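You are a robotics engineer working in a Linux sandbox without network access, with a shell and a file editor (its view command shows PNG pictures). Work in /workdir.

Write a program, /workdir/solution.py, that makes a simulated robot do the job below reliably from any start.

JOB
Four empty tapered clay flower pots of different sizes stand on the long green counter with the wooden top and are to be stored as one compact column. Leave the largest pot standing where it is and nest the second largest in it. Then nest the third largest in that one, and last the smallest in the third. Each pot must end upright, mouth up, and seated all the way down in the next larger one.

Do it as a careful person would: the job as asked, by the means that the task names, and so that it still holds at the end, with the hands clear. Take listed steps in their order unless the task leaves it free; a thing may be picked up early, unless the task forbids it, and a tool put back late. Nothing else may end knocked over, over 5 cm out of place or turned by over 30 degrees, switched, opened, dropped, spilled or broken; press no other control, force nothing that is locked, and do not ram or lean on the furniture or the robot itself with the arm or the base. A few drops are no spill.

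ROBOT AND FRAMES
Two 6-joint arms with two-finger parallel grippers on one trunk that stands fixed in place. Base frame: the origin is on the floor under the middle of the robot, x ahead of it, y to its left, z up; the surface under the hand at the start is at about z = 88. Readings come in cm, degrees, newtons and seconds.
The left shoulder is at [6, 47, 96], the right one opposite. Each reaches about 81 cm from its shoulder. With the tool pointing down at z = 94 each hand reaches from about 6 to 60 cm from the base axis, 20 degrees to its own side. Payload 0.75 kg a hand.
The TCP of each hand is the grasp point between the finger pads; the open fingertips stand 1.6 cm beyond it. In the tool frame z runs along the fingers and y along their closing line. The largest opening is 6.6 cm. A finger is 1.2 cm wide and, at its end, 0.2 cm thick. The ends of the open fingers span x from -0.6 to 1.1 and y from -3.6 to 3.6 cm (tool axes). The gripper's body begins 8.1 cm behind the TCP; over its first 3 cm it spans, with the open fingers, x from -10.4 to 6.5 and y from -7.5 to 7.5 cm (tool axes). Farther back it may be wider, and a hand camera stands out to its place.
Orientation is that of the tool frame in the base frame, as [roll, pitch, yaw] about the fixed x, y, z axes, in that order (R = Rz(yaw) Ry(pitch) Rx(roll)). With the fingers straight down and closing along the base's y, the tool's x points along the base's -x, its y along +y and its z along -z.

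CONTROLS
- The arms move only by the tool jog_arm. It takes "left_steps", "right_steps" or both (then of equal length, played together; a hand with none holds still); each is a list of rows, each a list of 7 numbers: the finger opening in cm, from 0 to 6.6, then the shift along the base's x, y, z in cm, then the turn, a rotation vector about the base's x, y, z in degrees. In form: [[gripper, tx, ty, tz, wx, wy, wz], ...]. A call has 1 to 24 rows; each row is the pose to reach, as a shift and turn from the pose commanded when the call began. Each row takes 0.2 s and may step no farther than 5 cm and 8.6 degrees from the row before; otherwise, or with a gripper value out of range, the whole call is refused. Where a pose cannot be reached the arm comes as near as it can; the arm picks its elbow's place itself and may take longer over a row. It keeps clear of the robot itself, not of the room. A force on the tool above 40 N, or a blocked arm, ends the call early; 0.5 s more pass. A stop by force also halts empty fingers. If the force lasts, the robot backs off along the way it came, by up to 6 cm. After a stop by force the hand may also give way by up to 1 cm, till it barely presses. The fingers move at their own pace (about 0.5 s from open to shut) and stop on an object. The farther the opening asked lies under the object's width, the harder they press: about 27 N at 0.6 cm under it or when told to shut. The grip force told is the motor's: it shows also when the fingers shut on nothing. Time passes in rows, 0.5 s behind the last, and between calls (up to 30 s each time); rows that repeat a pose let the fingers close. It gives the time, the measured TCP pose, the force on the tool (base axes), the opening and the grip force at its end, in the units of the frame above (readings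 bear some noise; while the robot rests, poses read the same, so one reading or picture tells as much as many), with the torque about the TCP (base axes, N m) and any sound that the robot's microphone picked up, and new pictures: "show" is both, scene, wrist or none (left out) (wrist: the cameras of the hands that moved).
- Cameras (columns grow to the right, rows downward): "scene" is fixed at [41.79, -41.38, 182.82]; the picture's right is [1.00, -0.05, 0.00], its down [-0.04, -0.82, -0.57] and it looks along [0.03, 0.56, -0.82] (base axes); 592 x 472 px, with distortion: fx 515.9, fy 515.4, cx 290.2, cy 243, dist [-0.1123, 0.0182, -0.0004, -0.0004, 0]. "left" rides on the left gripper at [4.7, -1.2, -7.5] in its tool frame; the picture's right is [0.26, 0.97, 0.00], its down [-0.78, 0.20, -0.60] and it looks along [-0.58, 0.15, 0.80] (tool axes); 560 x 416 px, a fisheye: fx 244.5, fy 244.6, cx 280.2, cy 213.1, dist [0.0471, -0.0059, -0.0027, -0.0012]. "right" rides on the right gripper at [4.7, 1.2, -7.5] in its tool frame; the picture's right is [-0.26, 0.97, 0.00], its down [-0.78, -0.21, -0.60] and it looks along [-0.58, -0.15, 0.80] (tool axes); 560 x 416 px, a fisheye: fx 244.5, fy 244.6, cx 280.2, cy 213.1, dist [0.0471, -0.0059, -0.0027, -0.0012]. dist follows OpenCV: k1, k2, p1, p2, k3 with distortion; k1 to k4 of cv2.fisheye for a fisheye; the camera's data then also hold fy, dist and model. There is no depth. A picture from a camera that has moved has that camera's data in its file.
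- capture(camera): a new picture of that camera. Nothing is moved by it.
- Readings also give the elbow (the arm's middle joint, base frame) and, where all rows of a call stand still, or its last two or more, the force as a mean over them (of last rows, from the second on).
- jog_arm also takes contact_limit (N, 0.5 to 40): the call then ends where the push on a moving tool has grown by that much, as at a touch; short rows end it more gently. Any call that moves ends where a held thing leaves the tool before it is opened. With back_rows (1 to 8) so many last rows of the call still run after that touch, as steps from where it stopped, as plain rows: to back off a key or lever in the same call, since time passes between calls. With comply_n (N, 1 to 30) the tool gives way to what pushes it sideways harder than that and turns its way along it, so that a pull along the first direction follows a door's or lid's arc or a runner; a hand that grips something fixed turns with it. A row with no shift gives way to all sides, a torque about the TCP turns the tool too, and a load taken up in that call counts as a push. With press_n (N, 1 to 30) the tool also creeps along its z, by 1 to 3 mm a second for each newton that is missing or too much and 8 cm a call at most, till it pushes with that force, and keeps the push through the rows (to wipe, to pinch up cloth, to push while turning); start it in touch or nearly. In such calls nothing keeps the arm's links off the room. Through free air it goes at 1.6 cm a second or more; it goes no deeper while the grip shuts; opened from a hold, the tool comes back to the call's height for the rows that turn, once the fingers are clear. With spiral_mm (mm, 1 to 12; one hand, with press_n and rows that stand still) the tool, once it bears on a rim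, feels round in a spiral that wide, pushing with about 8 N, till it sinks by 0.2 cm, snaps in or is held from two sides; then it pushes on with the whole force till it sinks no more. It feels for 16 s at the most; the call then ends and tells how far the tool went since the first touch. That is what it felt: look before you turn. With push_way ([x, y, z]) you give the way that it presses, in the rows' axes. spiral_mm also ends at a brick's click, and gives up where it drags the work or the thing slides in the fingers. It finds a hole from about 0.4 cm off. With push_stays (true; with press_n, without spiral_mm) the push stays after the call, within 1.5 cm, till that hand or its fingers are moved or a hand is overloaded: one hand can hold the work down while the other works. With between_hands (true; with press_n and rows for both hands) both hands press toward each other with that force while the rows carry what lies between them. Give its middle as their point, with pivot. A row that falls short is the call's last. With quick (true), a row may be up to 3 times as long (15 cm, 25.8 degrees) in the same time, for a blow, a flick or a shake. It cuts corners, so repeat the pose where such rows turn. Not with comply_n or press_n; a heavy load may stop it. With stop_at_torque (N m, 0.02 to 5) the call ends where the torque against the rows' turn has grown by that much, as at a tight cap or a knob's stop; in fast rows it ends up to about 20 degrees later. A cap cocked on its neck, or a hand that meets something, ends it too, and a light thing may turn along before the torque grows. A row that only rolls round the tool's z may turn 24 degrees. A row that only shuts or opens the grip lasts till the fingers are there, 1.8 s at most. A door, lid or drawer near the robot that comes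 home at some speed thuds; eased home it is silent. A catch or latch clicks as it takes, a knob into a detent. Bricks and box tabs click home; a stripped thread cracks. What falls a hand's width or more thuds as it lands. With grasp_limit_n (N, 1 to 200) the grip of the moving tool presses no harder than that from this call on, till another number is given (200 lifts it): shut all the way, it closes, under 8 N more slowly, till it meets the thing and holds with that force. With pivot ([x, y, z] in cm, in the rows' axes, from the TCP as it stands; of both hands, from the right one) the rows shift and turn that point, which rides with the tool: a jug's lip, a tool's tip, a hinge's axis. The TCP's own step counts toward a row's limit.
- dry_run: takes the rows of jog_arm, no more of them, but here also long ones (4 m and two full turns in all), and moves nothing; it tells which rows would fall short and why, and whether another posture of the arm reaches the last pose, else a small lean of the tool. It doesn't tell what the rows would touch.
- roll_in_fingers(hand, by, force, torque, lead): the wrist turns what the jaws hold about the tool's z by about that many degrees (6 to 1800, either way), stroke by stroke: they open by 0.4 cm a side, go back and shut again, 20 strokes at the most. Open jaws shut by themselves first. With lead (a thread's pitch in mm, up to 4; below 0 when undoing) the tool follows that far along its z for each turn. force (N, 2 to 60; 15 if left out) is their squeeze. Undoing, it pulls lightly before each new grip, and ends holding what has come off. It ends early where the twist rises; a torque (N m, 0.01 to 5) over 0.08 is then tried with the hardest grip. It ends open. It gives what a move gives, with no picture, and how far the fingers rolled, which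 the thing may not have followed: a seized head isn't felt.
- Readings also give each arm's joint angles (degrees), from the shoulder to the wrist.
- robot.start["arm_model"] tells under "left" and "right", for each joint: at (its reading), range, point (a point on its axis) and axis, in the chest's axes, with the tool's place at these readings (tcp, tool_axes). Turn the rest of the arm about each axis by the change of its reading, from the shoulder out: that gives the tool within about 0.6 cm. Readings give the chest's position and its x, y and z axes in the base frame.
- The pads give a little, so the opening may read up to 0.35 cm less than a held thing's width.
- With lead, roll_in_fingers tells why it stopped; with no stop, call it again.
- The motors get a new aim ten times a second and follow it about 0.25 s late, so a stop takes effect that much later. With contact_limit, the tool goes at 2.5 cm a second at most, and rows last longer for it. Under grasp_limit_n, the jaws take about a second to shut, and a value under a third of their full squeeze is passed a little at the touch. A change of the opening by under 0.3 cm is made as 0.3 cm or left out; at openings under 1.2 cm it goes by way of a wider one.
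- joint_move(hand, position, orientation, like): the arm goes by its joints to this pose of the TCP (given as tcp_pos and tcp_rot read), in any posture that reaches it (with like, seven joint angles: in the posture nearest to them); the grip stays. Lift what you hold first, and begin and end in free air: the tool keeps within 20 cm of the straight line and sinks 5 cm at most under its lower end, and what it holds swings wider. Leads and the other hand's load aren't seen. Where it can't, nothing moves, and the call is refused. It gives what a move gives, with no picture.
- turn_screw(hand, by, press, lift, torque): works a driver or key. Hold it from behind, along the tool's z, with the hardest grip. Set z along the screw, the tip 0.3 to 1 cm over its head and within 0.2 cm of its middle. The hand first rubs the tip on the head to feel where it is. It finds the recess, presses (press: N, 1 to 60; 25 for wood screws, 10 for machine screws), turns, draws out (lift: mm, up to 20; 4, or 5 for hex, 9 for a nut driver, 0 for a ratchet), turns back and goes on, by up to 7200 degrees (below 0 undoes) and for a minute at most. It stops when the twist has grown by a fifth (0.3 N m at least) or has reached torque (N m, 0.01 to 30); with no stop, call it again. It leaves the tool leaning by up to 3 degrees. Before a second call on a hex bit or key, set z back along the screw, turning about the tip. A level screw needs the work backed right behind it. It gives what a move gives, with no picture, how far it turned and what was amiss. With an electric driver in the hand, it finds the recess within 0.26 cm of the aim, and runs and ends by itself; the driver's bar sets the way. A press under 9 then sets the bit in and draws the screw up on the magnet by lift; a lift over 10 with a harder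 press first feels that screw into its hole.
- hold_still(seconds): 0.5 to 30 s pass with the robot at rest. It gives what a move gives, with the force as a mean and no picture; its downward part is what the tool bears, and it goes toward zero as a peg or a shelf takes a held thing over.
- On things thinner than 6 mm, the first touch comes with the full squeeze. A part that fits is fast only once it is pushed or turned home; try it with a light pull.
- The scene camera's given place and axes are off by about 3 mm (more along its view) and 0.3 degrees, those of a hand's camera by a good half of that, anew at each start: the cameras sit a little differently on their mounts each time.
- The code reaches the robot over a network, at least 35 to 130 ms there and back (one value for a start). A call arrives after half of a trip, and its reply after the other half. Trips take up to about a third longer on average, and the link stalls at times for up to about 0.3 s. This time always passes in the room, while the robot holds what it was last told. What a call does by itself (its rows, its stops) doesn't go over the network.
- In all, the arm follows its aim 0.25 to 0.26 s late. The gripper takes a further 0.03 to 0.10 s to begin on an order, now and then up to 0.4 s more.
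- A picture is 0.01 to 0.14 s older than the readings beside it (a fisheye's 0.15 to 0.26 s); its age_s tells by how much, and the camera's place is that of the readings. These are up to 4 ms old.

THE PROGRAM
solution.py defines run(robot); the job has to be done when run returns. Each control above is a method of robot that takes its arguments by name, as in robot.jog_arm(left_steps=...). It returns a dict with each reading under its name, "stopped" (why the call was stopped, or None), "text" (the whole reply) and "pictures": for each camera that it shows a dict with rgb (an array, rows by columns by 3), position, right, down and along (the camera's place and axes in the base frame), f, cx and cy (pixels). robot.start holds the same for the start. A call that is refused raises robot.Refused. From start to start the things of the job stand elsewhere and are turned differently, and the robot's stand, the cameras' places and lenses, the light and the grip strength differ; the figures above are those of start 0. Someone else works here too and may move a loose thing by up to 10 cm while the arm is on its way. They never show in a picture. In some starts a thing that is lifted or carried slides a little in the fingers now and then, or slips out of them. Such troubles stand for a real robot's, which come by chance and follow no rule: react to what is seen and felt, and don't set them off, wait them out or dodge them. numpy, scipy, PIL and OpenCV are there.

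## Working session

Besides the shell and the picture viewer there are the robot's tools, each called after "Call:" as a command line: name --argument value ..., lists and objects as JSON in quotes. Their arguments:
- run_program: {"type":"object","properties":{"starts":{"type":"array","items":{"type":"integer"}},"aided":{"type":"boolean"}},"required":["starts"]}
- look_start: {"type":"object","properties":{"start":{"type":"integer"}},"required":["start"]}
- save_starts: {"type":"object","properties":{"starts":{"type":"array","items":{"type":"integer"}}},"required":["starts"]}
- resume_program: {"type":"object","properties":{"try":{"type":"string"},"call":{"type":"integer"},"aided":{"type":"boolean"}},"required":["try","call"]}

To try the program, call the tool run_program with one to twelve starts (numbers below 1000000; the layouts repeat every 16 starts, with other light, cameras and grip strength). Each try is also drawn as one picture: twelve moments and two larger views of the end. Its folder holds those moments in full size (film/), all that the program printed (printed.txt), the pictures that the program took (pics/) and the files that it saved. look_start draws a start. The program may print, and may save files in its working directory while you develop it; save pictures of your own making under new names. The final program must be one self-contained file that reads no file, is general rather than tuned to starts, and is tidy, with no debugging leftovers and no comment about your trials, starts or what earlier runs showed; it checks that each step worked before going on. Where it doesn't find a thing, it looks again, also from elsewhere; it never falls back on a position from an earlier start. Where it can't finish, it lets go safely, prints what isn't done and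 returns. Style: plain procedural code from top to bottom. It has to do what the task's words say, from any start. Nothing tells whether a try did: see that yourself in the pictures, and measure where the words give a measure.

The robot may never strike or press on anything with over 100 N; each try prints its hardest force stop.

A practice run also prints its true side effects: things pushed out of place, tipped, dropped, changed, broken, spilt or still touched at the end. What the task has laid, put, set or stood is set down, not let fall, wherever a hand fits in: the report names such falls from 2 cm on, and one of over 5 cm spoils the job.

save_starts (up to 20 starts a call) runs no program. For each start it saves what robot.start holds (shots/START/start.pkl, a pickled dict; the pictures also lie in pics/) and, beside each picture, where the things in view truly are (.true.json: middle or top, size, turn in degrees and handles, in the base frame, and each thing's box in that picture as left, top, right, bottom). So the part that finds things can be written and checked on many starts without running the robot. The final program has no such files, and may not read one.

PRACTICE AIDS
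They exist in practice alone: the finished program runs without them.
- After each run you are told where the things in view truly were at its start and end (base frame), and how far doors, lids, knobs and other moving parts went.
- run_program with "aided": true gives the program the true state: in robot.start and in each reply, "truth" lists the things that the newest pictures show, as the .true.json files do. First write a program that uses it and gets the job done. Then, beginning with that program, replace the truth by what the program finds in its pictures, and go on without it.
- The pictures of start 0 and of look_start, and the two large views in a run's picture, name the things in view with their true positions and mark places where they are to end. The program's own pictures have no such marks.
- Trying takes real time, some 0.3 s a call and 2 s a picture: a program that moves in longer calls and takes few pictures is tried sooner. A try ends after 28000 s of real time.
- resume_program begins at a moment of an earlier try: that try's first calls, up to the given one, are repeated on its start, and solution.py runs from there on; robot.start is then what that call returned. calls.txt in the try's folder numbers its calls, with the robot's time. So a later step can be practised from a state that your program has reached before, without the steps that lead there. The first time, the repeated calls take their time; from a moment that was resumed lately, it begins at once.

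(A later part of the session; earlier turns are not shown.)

```bash
cd /workdir; ls; wc -l src/*.py; cat src/a_head.py; cat src/d_arm.py
```

```text
build.py
dev
pics
runs
shots
solution.py
src
start0
tmp
  137 src/a_head.py
  275 src/b_vision.py
   62 src/c_mill.py
  117 src/d_arm.py
  191 src/e_plan.py
  271 src/f_steps.py
 1053 total
"""Nest four clay flower pots into one column, largest first.

Each pot is pinched by its collar, with the hand tilted as far as the arm's reach asks for, and is
guided into the largest pot by the hand's own camera. Lengths are in cm and angles in degrees.
A pot is a dict of its diameter ("size"), the middle of its mouth ("mouth") and its "axis".
A pose is a pair of the TCP's position and the tool's rotation matrix.
"""
import cv2
import numpy as np
from scipy.ndimage import map_coordinates
from scipy.spatial.transform import Rotation

UP = np.array([0.0, 0.0, 1.0])
COUNTER = 88.0
HANDS = ("left", "right")

# The pots: diameters, and the other measures as shares of the diameter.
SIZES = (11.0, 9.0, 7.0, 6.0)
HEIGHT, COLLAR, SHOULDER_WIDTH, FOOT_WIDTH = 0.9, 0.175, 0.95, 0.63
WALL = 0.46
LARGEST = SIZES[0]

# How far a pot's rim lies above that of the next larger: when it is seated, and when its collar is caught on an edge.
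SEATED = {9.0: -0.95, 7.0: -1.3, 6.0: -0.17}
CAUGHT = {9.0: -0.3, 7.0: -0.3, 6.0: 1.03}

# The grip: how deep the fingertips reach below the rim, and the stations (back, lift) on the way there.
PINCH_DEPTH = {9.0: 1.15, 7.0: 1.0, 6.0: 0.9}
APPROACH = ((7, 5), (0, 3.2), (0, 0))
WIDE, READY, LOOSE, SHUT = 6.6, 3.0, 1.3, 0.0

# A pot is let go this far to the hand's side of the column's middle, so that a push ahead frees it if it is caught.
# For the push the shut fingers dip this far into it, and go this far beyond where they would centre it.
SHORT_OF_MIDDLE, NUDGE_DEPTH, NUDGE_BEYOND = 0.4, 0.8, 0.35

# The coffee mill on the wall, as upright cylinders round its crank's pivot: x, y, radius, bottom, top.
CRANK_HEIGHT = 109.5
MILL = np.array([[-7.5, -7.5, 1.6, 108, 111], [-5, -7, 1.6, 108, 111], [-4, -3.5, 1.6, 108.5, 110.5], [-3.5, 0, 1.6, 108.3, 110.7],
                 [2, 0, 3.6, 103.5, 114], [8, 0, 3.6, 106, 113], [2.2, 0, 5.3, 113, 126], [113, 0, 100, 0, 200]])

# The arms: shoulders, links, and the play that friction gives each joint to either side.
SHOULDER = {"left": np.array([6.0, 47.0, 96.0]), "right": np.array([6.0, -47.0, 96.0])}
UPPER_ARM, FOREARM, HAND_LENGTH = 30.58, 30.0, 19.97
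PARKING = {"left": np.array([28.0, 45.0, 114.0]), "right": np.array([28.0, -47.0, 114.0])}
FULL_STRETCH = 56.8
JOINT_RANGE = np.array([[-120, 120], [-60, 78], [0, 150], [-165, 165], [12, 122], [-165, 165]])
PLAY = np.array([0.13, 1.1, 0.38, 0.05, 0.2, 0.08])

# A finger, slice by slice along the tool's z: z, x from and to, y from and to beyond half the opening.
FINGERTIP = np.array([0.4, 0.0, 1.85])
FINGER = np.array([[1.85, -0.2, 1.0, -0.05, 0.4], [0.0, -0.8, 1.4, 0.1, 1.25], [-2.0, -1.6, 1.9, 0.25, 2.0],
                   [-3.6, -2.2, 2.3, 0.35, 2.4], [-4.5, -2.6, 3.1, 0.4, 2.5], [-5.5, -3.0, 3.6, 0.4, 2.6],
                   [-7.0, -3.0, 3.6, 0.4, 2.6]])

# The hand as spheres in the tool's frame: x, y, z, radius.
HAND = np.array([[0.3, -1.8, 0.9, 0.7], [0.3, 1.8, 0.9, 0.7], [0.2, -2.2, -1.5, 1.4], [0.2, 2.2, -1.5, 1.4],
                 [0.2, -2.6, -4.5, 2.2], [0.2, 2.6, -4.5, 2.2], [0, -5, -9.5, 2.8], [0, 0, -9.5, 2.8], [0, 5, -9.5, 2.8],
                 [4.9, 0, -8, 1.9], [-1, 0, -13, 4], [-1, 0, -17, 3.5], [0, 0, -21, 4], [-9.3, 0, -11.5, 3.5]])


# ---------------------------------------------------------------- geometry

def unit(v):
    return v / (np.linalg.norm(v, axis=-1, keepdims=True) + 1e-12)


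def level(v):
    return v * [1.0, 1.0, 0.0]


def gap(a, b):
    """Horizontal distance."""
    return float(np.linalg.norm(level(a - b)))


def turn(vector):
    return Rotation.from_rotvec(vector, degrees=True).as_matrix()


def turn_between(start, end):
    return Rotation.from_matrix(end @ start.T).as_rotvec(degrees=True)


def angle(a, b):
    return float(np.degrees(np.arctan2(np.linalg.norm(np.cross(a, b)), a @ b)))


def align(a, b):
    """The smallest rotation that takes direction a to direction b."""
    return turn(unit(np.cross(a, b)) * angle(a, b))


def across(axis):
    """Two directions at right angles to the axis and to each other."""
    first = unit(np.cross(axis, np.eye(3)[np.argmin(np.abs(axis))]))
    return first, np.cross(axis, first)


def grid(*ranges):
    return np.stack(np.meshgrid(*ranges, indexing="ij"), -1).reshape(-1, len(ranges))


def span(reach, step):
    count = int(round(reach / step))
    return np.arange(-count, count + 1) * step


def make_pot(size, mouth, axis=UP):
    return {"size": size, "mouth": np.array(mouth, float), "axis": np.array(axis, float)}


def standing(size, place):
    return make_pot(size, [place[0], place[1], COUNTER + HEIGHT * size])


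def ring(pot, width, depth, count=24):
    """Points round a pot; width and depth are shares of its diameter."""
    first, second = across(pot["axis"])
    phase = np.linspace(0, 2 * np.pi, count, endpoint=False)[:, None]
    spokes = np.cos(phase) * first + np.sin(phase) * second
    return pot["mouth"] + pot["size"] * (width / 2 * spokes - depth * pot["axis"])


def finger_points(side, opening, heights):
    """Points of a finger in the tool's frame, for each of some heights along the tool's z."""
    x_from, x_to, y_from, y_to = (np.interp(-heights, -FINGER[:, 0], FINGER[:, k])[:, None] for k in range(1, 5))
    x, y = grid(np.linspace(0, 1, 7), np.linspace(0, 1, 3)).T
    return np.stack([x_from + x * (x_to - x_from), side * (opening / 2 + y_from + y * (y_to - y_from)), heights[:, None] + 0 * x], -1)


def carried(pot, pose):
    """A pot that is given in the tool's frame, in the base frame."""
    return make_pot(pot["size"], pose[0] + pose[1] @ pot["mouth"], pose[1] @ pot["axis"])


def in_tool(pot, pose):
    return make_pot(pot["size"], (pot["mouth"] - pose[0]) @ pose[1], pot["axis"] @ pose[1])


# ---------------------------------------------------------------- the arms

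def joints_of(hand, position, rotation):
    """Waist, shoulder, elbow, roll, pitch and spin for one pose or many, and the wrist's distance from the shoulder."""
    wrist = position - HAND_LENGTH * rotation[..., 2] - SHOULDER[hand]
    stretch = np.linalg.norm(wrist, axis=-1)
    elbow = np.arccos(np.clip((stretch ** 2 - UPPER_ARM ** 2 - FOREARM ** 2) / (2 * UPPER_ARM * FOREARM), -1, 1))
    waist = np.arctan2(wrist[..., 1], wrist[..., 0])
    shoulder = np.arccos(wrist[..., 2] / stretch) - np.arctan2(FOREARM * np.sin(elbow), UPPER_ARM + FOREARM * np.cos(elbow))
    forearm = Rotation.from_euler("ZY", np.stack([waist, shoulder + elbow], -1))
    wrist_joints = (forearm.inv() * Rotation.from_matrix(rotation)).as_euler("ZYZ")
    return np.degrees(np.concatenate([np.stack([waist, shoulder, elbow], -1), wrist_joints], -1)), stretch


def pose_of(hand, joints):
    upper_arm = Rotation.from_euler("ZY", joints[:2], degrees=True)
    forearm = upper_arm * Rotation.from_euler("Y", joints[2], degrees=True)
    tool = (forearm * Rotation.from_euler("ZYZ", joints[3:], degrees=True)).as_matrix()
    return SHOULDER[hand] + upper_arm.apply(UPPER_ARM * UP) + forearm.apply(FOREARM * UP) + HAND_LENGTH * tool[:, 2], tool


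def read_pose(state, hand):
    reading = state["reading"]
    return (np.array(reading[hand + "_tcp_pos"], float),
            Rotation.from_euler("xyz", reading[hand + "_tcp_rot"], degrees=True).as_matrix())


def hand_pose(state, hand):
    """The read pose, corrected by the lean that the hand's camera has shown."""
    position, rotation = read_pose(state, hand)
    return position, rotation @ state["lean"][hand]


def shifted(pose, shift):
    return pose[0] + shift, pose[1]


def subdivide(poses, longest, widest):
    fine = [poses[0]]
    for start, end in zip(poses, poses[1:]):
        shift, spin = end[0] - start[0], turn_between(start[1], end[1])
        count = int(max(1, np.ceil(np.linalg.norm(shift) / longest), np.ceil(np.linalg.norm(spin) / widest)))
        fine += [(start[0] + share * shift, turn(share * spin) @ start[1]) for share in np.arange(1, count + 1) / count]
    return fine


def drive(state, hand, path, step=2.5):
    """Take a hand through some poses; tells whether nothing stopped it.

    Each joint's aim leads by the play that its friction gives it, and falls back once the hand is there.
    """
    start = state["aim"].pop(hand, None) or read_pose(state, hand)
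    poses = [start] + [(position, rotation @ state["lean"][hand].T) for position, rotation in path]
    poses = subdivide(poses, step, 5.0)
    joints = [joints_of(hand, *pose)[0] for pose in poses]
    aims, lead = [poses[0]], np.zeros(6)
    for before, after in zip(joints, joints[1:]):
        lead = np.clip(lead + 8 * (after - before), -PLAY, PLAY)
        aims.append(pose_of(hand, after + lead))
    aims = subdivide(aims + [aims[-1]] * 3 + [poses[-1]], 4.8, 8.3)
    for first in range(0, len(aims) - 1, 24):
        origin = aims[first]
        rows = [[state["opening"][hand], *(position - origin[0]).tolist(), *turn_between(origin[1], rotation).tolist()]
                for position, rotation in aims[first + 1:first + 25]]
        state["reading"] = state["robot"].jog_arm(**{hand + "_steps": rows})
        if state["reading"]["stopped"] or "out of reach" in state["reading"]["text"]:
            return False
    return True


def touch(state, hand, path, step):
    """Drive once to where something may be in the way. The next move sets out from the aim, so that pushes do not add up."""
    if drive(state, hand, path, step):
        state["aim"][hand] = path[-1][0], path[-1][1] @ state["lean"][hand].T


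def reach(state, hand, path, within=0.3, step=2.5):
    """Drive along a path and correct what the readings show of the rest; tells whether the hand is there."""
    goal, misses = path[-1], []
    for _ in range(3):
        if not drive(state, hand, [goal] if misses else path, step):
            return False
        position, rotation = hand_pose(state, hand)
        misses.append(goal[0] - position)
        size = np.linalg.norm(misses[-1])
        if size < within and np.linalg.norm(turn_between(rotation, goal[1])) < 2:
            break
        if len(misses) > 1 and size > 0.45 and misses[-1] @ misses[-2] > 0.6 * misses[-2] @ misses[-2]:
            state["aim"][hand] = position + np.sum(misses, 0), read_pose(state, hand)[1]
            break
    return size < within + 0.5


def set_fingers(state, hand, opening, force=200):
    """Open or shut the fingers; gives the opening that they come to."""
    state["opening"][hand] = opening
    rows = [[opening, 0, 0, 0, 0, 0, 0]] * (3 if force > 8 else 8)
    state["reading"] = state["robot"].jog_arm(**{hand + "_steps": rows}, grasp_limit_n=force)
    return state["reading"][hand + "_opening"]


def hand_view(state, hand):
    shot = state["robot"].capture(camera=hand)["pictures"][hand]
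    return make_view(shot, hand_pose(state, hand), read_pose(state, hand), state["reading"][hand + "_opening"])


def scene_view(state):
    return make_view(state["robot"].capture(camera="scene")["pictures"]["scene"])


def tilted(heading, tilt, axis=UP):
    """The tool's rotation that points down the axis, tilted toward the heading, with the fingers closing across both."""
    along = heading * np.sin(np.radians(tilt)) - axis * np.cos(np.radians(tilt))
    closing = np.cross(axis, heading)
    return np.stack([np.cross(closing, along), closing, along], -1)
```

```bash
cd /workdir; cat src/b_vision.py
```

```text
# ---------------------------------------------------------------- pictures

def project(view, points):
    x, y, z = np.moveaxis((points - view["eye"]) @ view["axes"].T, -1, 0)
    k = view["dist"]
    radius = np.hypot(x, y) + 1e-9
    off_axis = np.arctan2(radius, z)
    if view["model"] == "fisheye":
        t = np.minimum(off_axis, 1.6)
        scale = t * (1 + k[0] * t ** 2 + k[1] * t ** 4 + k[2] * t ** 6 + k[3] * t ** 8) / radius
    else:
        t = np.tan(np.minimum(off_axis, 0.85))
        scale = t * (1 + k[0] * t ** 2 + k[1] * t ** 4 + k[4] * t ** 6) / radius
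    return np.stack([view["f"] * scale * x + view["cx"], view["fy"] * scale * y + view["cy"]], -1)


def sample(image, pixels, order=1):
    return map_coordinates(image, [pixels[..., 1], pixels[..., 0]], order=order, cval=0.0)


def paint(mask, view, points, value=0):
    hull = cv2.convexHull(np.round(project(view, points)).astype(np.int32))
    cv2.fillConvexPoly(mask, hull, value)


def paint_pot(mask, view, pot, value=0):
    paint(mask, view, np.vstack([ring(pot, 1, 0), ring(pot, 1, COLLAR)]), value)
    paint(mask, view, np.vstack([ring(pot, SHOULDER_WIDTH, COLLAR), ring(pot, FOOT_WIDTH, HEIGHT)]), value)


def open_to(view, in_front=()):
    """The part of a picture that neither the fingers nor the given pots cover."""
    mask = view["open"].copy()
    for pot in in_front:
        paint_pot(mask, view, pot)
    return cv2.erode(mask, np.ones((5, 5), np.uint8), borderValue=0).astype(np.float32)


def open_against(view, pot, behind):
    """The same for a pot before another one, without that part of its outline where clay meets clay."""
    inside = np.zeros_like(view["open"])
    paint_pot(inside, view, pot, 1)
    inside = cv2.erode(inside, np.ones((13, 13), np.uint8))
    return np.maximum(open_to(view, [behind]), open_to(view) * inside)


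def make_view(shot, pose=None, read_pose=None, opening=None):
    """Colour maps and camera of a picture. A hand's camera is carried from the read pose to the given one."""
    view = {key: shot[key] for key in ("f", "fy", "cx", "cy", "dist", "model")}
    left, _, right = np.linalg.svd(np.array([shot["right"], shot["down"], shot["along"]], float))
    view["axes"], view["eye"] = left @ right, np.array(shot["position"], float)
    rgb = cv2.GaussianBlur(shot["rgb"].astype(np.float32), (0, 0), 0.8)
    view["open"] = np.ones(rgb.shape[:2], np.uint8)
    if pose is not None:
        correction = pose[1] @ read_pose[1].T
        view["eye"] = pose[0] + correction @ (view["eye"] - read_pose[0])
        view["axes"] = view["axes"] @ correction.T
        rows, columns = np.indices(rgb.shape[:2])
        view["open"][np.hypot(columns - view["cx"], rows - view["cy"]) > 1.12 * view["f"]] = 0
        for side in (-1, 1):
            slices = finger_points(side, opening, FINGER[:, 0])
            for near, far in zip(slices, slices[1:]):
                paint(view["open"], view, pose[0] + np.vstack([near, far]) @ pose[1].T)
    logs = np.log(rgb + 3)
    view["light"] = logs.mean(2)
    view["red"] = logs @ np.float32([1.0, -1.64, 0.6])
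    view["tint"] = logs[..., 0] - logs[..., 2]
    view["warm"] = np.clip((view["tint"] - 0.35) / 0.2, 0, 1)
    top = project(view, grid(np.arange(28, 80, 1.5), np.arange(-50, 40, 1.5), [COUNTER]))
    top = top[sample(view["warm"] * view["open"], top, 0) > 0.9]
    wood = np.percentile(sample(view["red"], top, 0), 45) if len(top) > 30 else np.median(view["red"])
    view["clay"] = np.clip((view["red"] - wood - 0.03) / 0.11, 0, 1) * view["warm"]
    return view


# ---------------------------------------------------------------- pots in pictures

def cone_outline(eye, mouths, axes, top, bottom, count):
    """Outline of cone sections seen from the eye; top and bottom are (radius, depth below the mouth).

    Gives points, a step along the outline at each, and which of them belong to the outline.
    """
    to_eye = eye - mouths
    rise = np.sum(to_eye * axes, -1, keepdims=True)
    aside = to_eye - rise * axes
    toward, sideways = unit(aside)[:, None], np.cross(axes, unit(aside))[:, None]
    slope = (top[0] - bottom[0]) / (bottom[1] - top[1])
    edge = np.arccos(np.clip((top[0] + slope * (rise + top[1])) / (np.linalg.norm(aside, axis=-1, keepdims=True) + 1e-9), -1, 1))
    round_about = np.linspace(-np.pi, np.pi, count, endpoint=False) + 0 * edge
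    down = (np.arange(max(2, int(count * (bottom[1] - top[1]) / (2 * np.pi * top[0])))) + 0.5)
    down = down / len(down) + 0 * edge
    phase = np.hstack([round_about, round_about[:, ::2], edge + 0 * down, -edge + 0 * down])
    share = np.hstack([0 * round_about, 0 * round_about[:, ::2] + 1, down, down])
    facing = np.abs(phase) < edge
    on_top, on_bottom = share == 0, share == 1
    seen = np.where(on_top, facing != (rise > -top[1]),
                    np.where(on_bottom, facing != (rise < -bottom[1]), (edge > 0.25) & (edge < 2.9)))
    spokes = np.cos(phase)[..., None] * toward + np.sin(phase)[..., None] * sideways
    radius, depth = (top[i] + share * (bottom[i] - top[i]) for i in (0, 1))
    points = mouths[:, None] + radius[..., None] * spokes - depth[..., None] * axes[:, None]
    along = np.where((on_top | on_bottom)[..., None], np.cross(axes[:, None], spokes), axes[:, None] + slope * spokes)
    return points, along, seen


def score_poses(view, size, mouths, axes, slack, mask):
    """How well the clay colour ends at the outline of a pot at each of many poses: at best 1."""
    axes = np.broadcast_to(axes, mouths.shape)
    points, along, seen = cone_outline(view["eye"], mouths, axes, (0.505 * size, 0.03 * size),
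                                       (FOOT_WIDTH / 2 * size, HEIGHT * size), 20)
    outward = unit(np.cross(along, points - view["eye"]))
    outward *= np.sign(np.sum(outward * (points - (mouths - 0.4 * size * axes)[:, None]), -1, keepdims=True))
    inner, outer = project(view, points - slack * outward), project(view, points + slack * outward)
    usable = seen * sample(mask, inner, 0) * sample(mask, outer, 0)
    inside = sample(view["clay"], inner)
    fit = inside - sample(view["clay"], outer) - 0.3 * (1 - inside)
    return (fit * usable).sum(1) / (0.65 * usable.sum(1) + 0.35 * seen.sum(1))


def pot_edges(view, pot, rim_only):
    """Points on a pot's visible edges, their outward normals in the picture, and which lie on the rim's top."""
    size, mouth, axis = pot["size"], pot["mouth"], pot["axis"]
    to_eye = view["eye"] - mouth
    rise = to_eye @ axis
    count = int(np.clip(0.45 * view["f"] * size / np.linalg.norm(to_eye), 28, 64))
    points, along, rim_top = [], [], []
    if not rim_only:
        collar = (size / 2, 0.0), (size / 2, COLLAR * size)
        body = (SHOULDER_WIDTH / 2 * size, COLLAR * size), (FOOT_WIDTH / 2 * size, HEIGHT * size)
        for part, other in ((collar, body), (body, collar)):
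            spots, steps, seen = (a[0] for a in cone_outline(view["eye"], mouth[None], axis[None], *part, count))
            rays = spots - view["eye"]
            for share in np.linspace(0, 1, 5):
                radius, depth = (other[0][i] + share * (other[1][i] - other[0][i]) for i in (0, 1))
                crossing = rays * ((-depth - rise) / (rays @ axis + 1e-9))[:, None] + to_eye + depth * axis
                seen = seen & (np.linalg.norm(crossing, axis=1) > radius)
            points.append(spots[seen])
            along.append(steps[seen])
            rim_top.append(np.zeros(seen.sum()))
    if rise > 0.15 * size:
        for width, side in ((1 - 2 * WALL / size, -1), (1, 1))[:1 + rim_only]:
            spots = ring(pot, width, 0, count)
            spokes = unit(spots - mouth)
            seen = rim_only | (spokes @ unit(to_eye) > -0.5 * unit(to_eye) @ axis + 0.45 * (1 - unit(to_eye) @ axis))
            points.append(spots[seen])
            along.append(np.cross(axis, spokes[seen]))
            rim_top.append(np.full(seen.sum(), side))
    if not points:
        return np.zeros((0, 3)), np.zeros((0, 2)), np.zeros(0)
    points, along, rim_top = np.vstack(points), np.vstack(along), np.hstack(rim_top)
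    pixels = project(view, points)
    normals = unit(project(view, points + 0.01 * along) - pixels)[:, ::-1] * [1, -1]
    inward = np.where(rim_top[:, None] == 0, mouth - 0.3 * size * axis, mouth) - points
    normals *= -np.sign(np.sum(normals * (project(view, points + 0.01 * inward) - pixels), 1, keepdims=True))
    return points, normals, rim_top


def find_edges(view, mask, pixels, normals, rim_top, reach):
    """For each outline point the offset of the best edge along its normal, and that edge's strength."""
    offsets = np.arange(-reach - 1.5, reach + 1.6, 0.5)
    lines = pixels[:, None] + offsets[:, None] * normals[:, None]
    red, light, clay = (sample(view[name], lines) for name in ("red", "light", "clay"))
    red, light = red[:, :-6] - red[:, 6:], light[:, 1:-5] - light[:, 5:-1]
    outline = (0.7 * np.tanh(red / 0.14) + 0.55 * np.tanh(np.abs(light) / 0.25)) * (0.4 + 0.6 * clay[:, :-6])
    strength = np.where(rim_top[:, None] == 0, outline, np.tanh(rim_top[:, None] * light / 0.4))
    visible = sample(mask, lines, 0)
    visible = visible[:, :-6] * visible[:, 6:]
    offsets = offsets[3:-3]
    best = np.argmax(strength * visible * (1 - 0.35 * (offsets / reach) ** 2), 1)
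    usable = visible[:, len(offsets) // 2] > 0
    return offsets[best], np.clip(strength[np.arange(len(best)), best], 0, 1) * usable, usable


def fit_pot(view, start, prior, spread, mask, reaches, rim_only=False):
    """Fit a pot's edges to a picture, held to the prior by spread (cm across, cm up, degrees of lean).

    The result also tells the share of its visible edges that were found ("match") and their number ("support").
    """
    pot = make_pot(start["size"], start["mouth"], start["axis"])
    stiffness = 1 / np.array([spread[0], spread[0], spread[1], spread[2], spread[2]])
    for reach in reaches:
        points, normals, rim_top = pot_edges(view, pot, rim_only)
        if len(points) < 8:
            return dict(pot, match=0.0, support=0.0)
        pixels = project(view, points)
        offsets, strength, usable = find_edges(view, mask, pixels, normals, rim_top, reach)
        tolerance = 1.0 + 0.006 * pot["size"] * view["f"] / np.linalg.norm(points - view["eye"], axis=1)
        pivots = np.array(across(pot["axis"]))
        motions = [np.broadcast_to(e, points.shape) for e in np.eye(3)]
        motions += [np.radians(np.cross(pivot, points - pot["mouth"])) for pivot in pivots]
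        slopes = np.stack([np.sum((project(view, points + 0.01 * m) - pixels) * normals, 1) / 0.01 for m in motions], 1)
        pull = np.r_[prior["mouth"] - pot["mouth"], pivots @ np.degrees(np.cross(pot["axis"], prior["axis"]))]
        step = np.zeros(5)
        for width in (reach, reach / 2, reach / 4, reach / 4):
            weights = 0.5 * strength / (1 + ((offsets - slopes @ step) / np.maximum(width, tolerance)) ** 2) ** 2
            step = np.linalg.solve((slopes.T * weights) @ slopes + np.diag(stiffness ** 2),
                                   (slopes.T * weights) @ offsets + stiffness ** 2 * pull)
        pot["mouth"], pot["axis"] = pot["mouth"] + step[:3], turn(step[3:] @ pivots) @ pot["axis"]
    found = np.minimum(strength / 0.45, 1) * (np.abs(offsets - slopes @ step) < tolerance)
    return dict(pot, match=float(found.sum() / max(usable.sum(), 1)), support=float(found.sum()))


def peaks(scores, places, apart, count):
    """Indices of the best scores whose places lie apart."""
    scores, chosen = scores.copy(), []
    for _ in range(count):
        chosen.append(int(np.argmax(scores)))
        scores[np.linalg.norm(places - places[chosen[-1]], axis=1) < apart] = -9
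    return chosen


def refit(view, pot, doubt, lean, mask, rim_only=False):
    """The best fit of a pot that is expected at a pose, give or take doubt (cm across and up) and lean (degrees)."""
    starts = [pot]
    if not rim_only:
        mouths = pot["mouth"] + grid(span(doubt[0], doubt[0] / 7), span(doubt[0], doubt[0] / 7), span(doubt[1], doubt[1] / 2))
        scores = score_poses(view, pot["size"], mouths, pot["axis"], 0.25 + doubt[0] / 14, mask)
        starts += [dict(pot, mouth=mouths[index]) for index in peaks(scores, mouths, doubt[0] / 3, 3)]
    best = dict(pot, match=0.0, support=0.0)
    dice = np.random.default_rng(0)
    for trial in range(14):
        if trial >= len(starts):
            if best["match"] > 0.8:
                break
            base = best if trial % 2 else pot
            starts.append(make_pot(pot["size"], base["mouth"] + 0.3 * dice.normal(size=3) * np.minimum([doubt[0], doubt[0], doubt[1]], 1.5),
                                   turn(0.7 * lean * dice.normal(size=3)) @ base["axis"]))
        fit = fit_pot(view, starts[trial], pot, (doubt[0] / 2, doubt[1] / 2, lean / 2), mask, (10, 7, 5, 4, 4, 4), rim_only)
        if fit["match"] * fit["support"] > best["match"] * best["support"]:
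            best = fit
    return best


def find_rim(view, mask, column, rims, size):
    """The rim of a pot in the column, whose other rims lie at the given heights: the better fit of seated and caught."""
    outer, fits = rims[SIZES[SIZES.index(size) - 1]], []
    for rise in (outer + SEATED[size], outer + CAUGHT[size]):
        visible = mask
        for other, height in rims.items():
            if height > rise:
                mouth = np.zeros(mask.shape, np.uint8)
                paint(mouth, view, ring(dict(column, size=other), 1 - 2 * WALL / other, -height / other), 1)
                visible = visible * mouth
        expected = make_pot(size, column["mouth"] + rise * column["axis"], column["axis"])
        fits.append(refit(view, expected, (0.6, 0.4), 3, visible, True))
    return max(fits, key=lambda fit: fit["match"])


def standing_pots(view, sizes, in_front=()):
    """Search the whole counter for standing pots; gives those that are found, by size."""
    places = grid(np.arange(22, 86, 0.8), np.arange(-54, 40, 0.8))
    mask = open_to(view, in_front)
    fits = []
    for size in SIZES:
        mouths = np.c_[places, np.full(len(places), COUNTER + HEIGHT * size)]
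        core = project(view, mouths - 0.3 * size * UP)
        mouths = mouths[sample(cv2.blur(view["clay"] * mask, (9, 9)), core, 0) > 0.15]
        if len(mouths):
            scores = score_poses(view, size, mouths, UP, 0.55, mask)
            for index in peaks(scores, mouths, 3.0, 5):
                if scores[index] > 0.2:
                    guess = make_pot(size, mouths[index])
                    loose = (2.0, 0.3, 1.0) if view["model"] != "fisheye" else (3.0, 1.2, 3.0)
                    pot = fit_pot(view, guess, guess, loose, mask, (3, 2, 2, 2))
                    colour = score_poses(view, size, pot["mouth"][None], pot["axis"], 0.35, mask)[0]
                    fits.append(dict(pot, score=colour + 0.5 * pot["match"]))
    found = {}
    for pot in sorted(fits, key=lambda p: -p["score"]):
        apart = all(gap(pot["mouth"], other["mouth"]) > 0.45 * (pot["size"] + other["size"]) for other in found.values())
        if pot["score"] > 0.75 and apart and pot["size"] not in found:
            found[pot["size"]] = pot
    return {size: pot for size, pot in found.items() if size in sizes}
```

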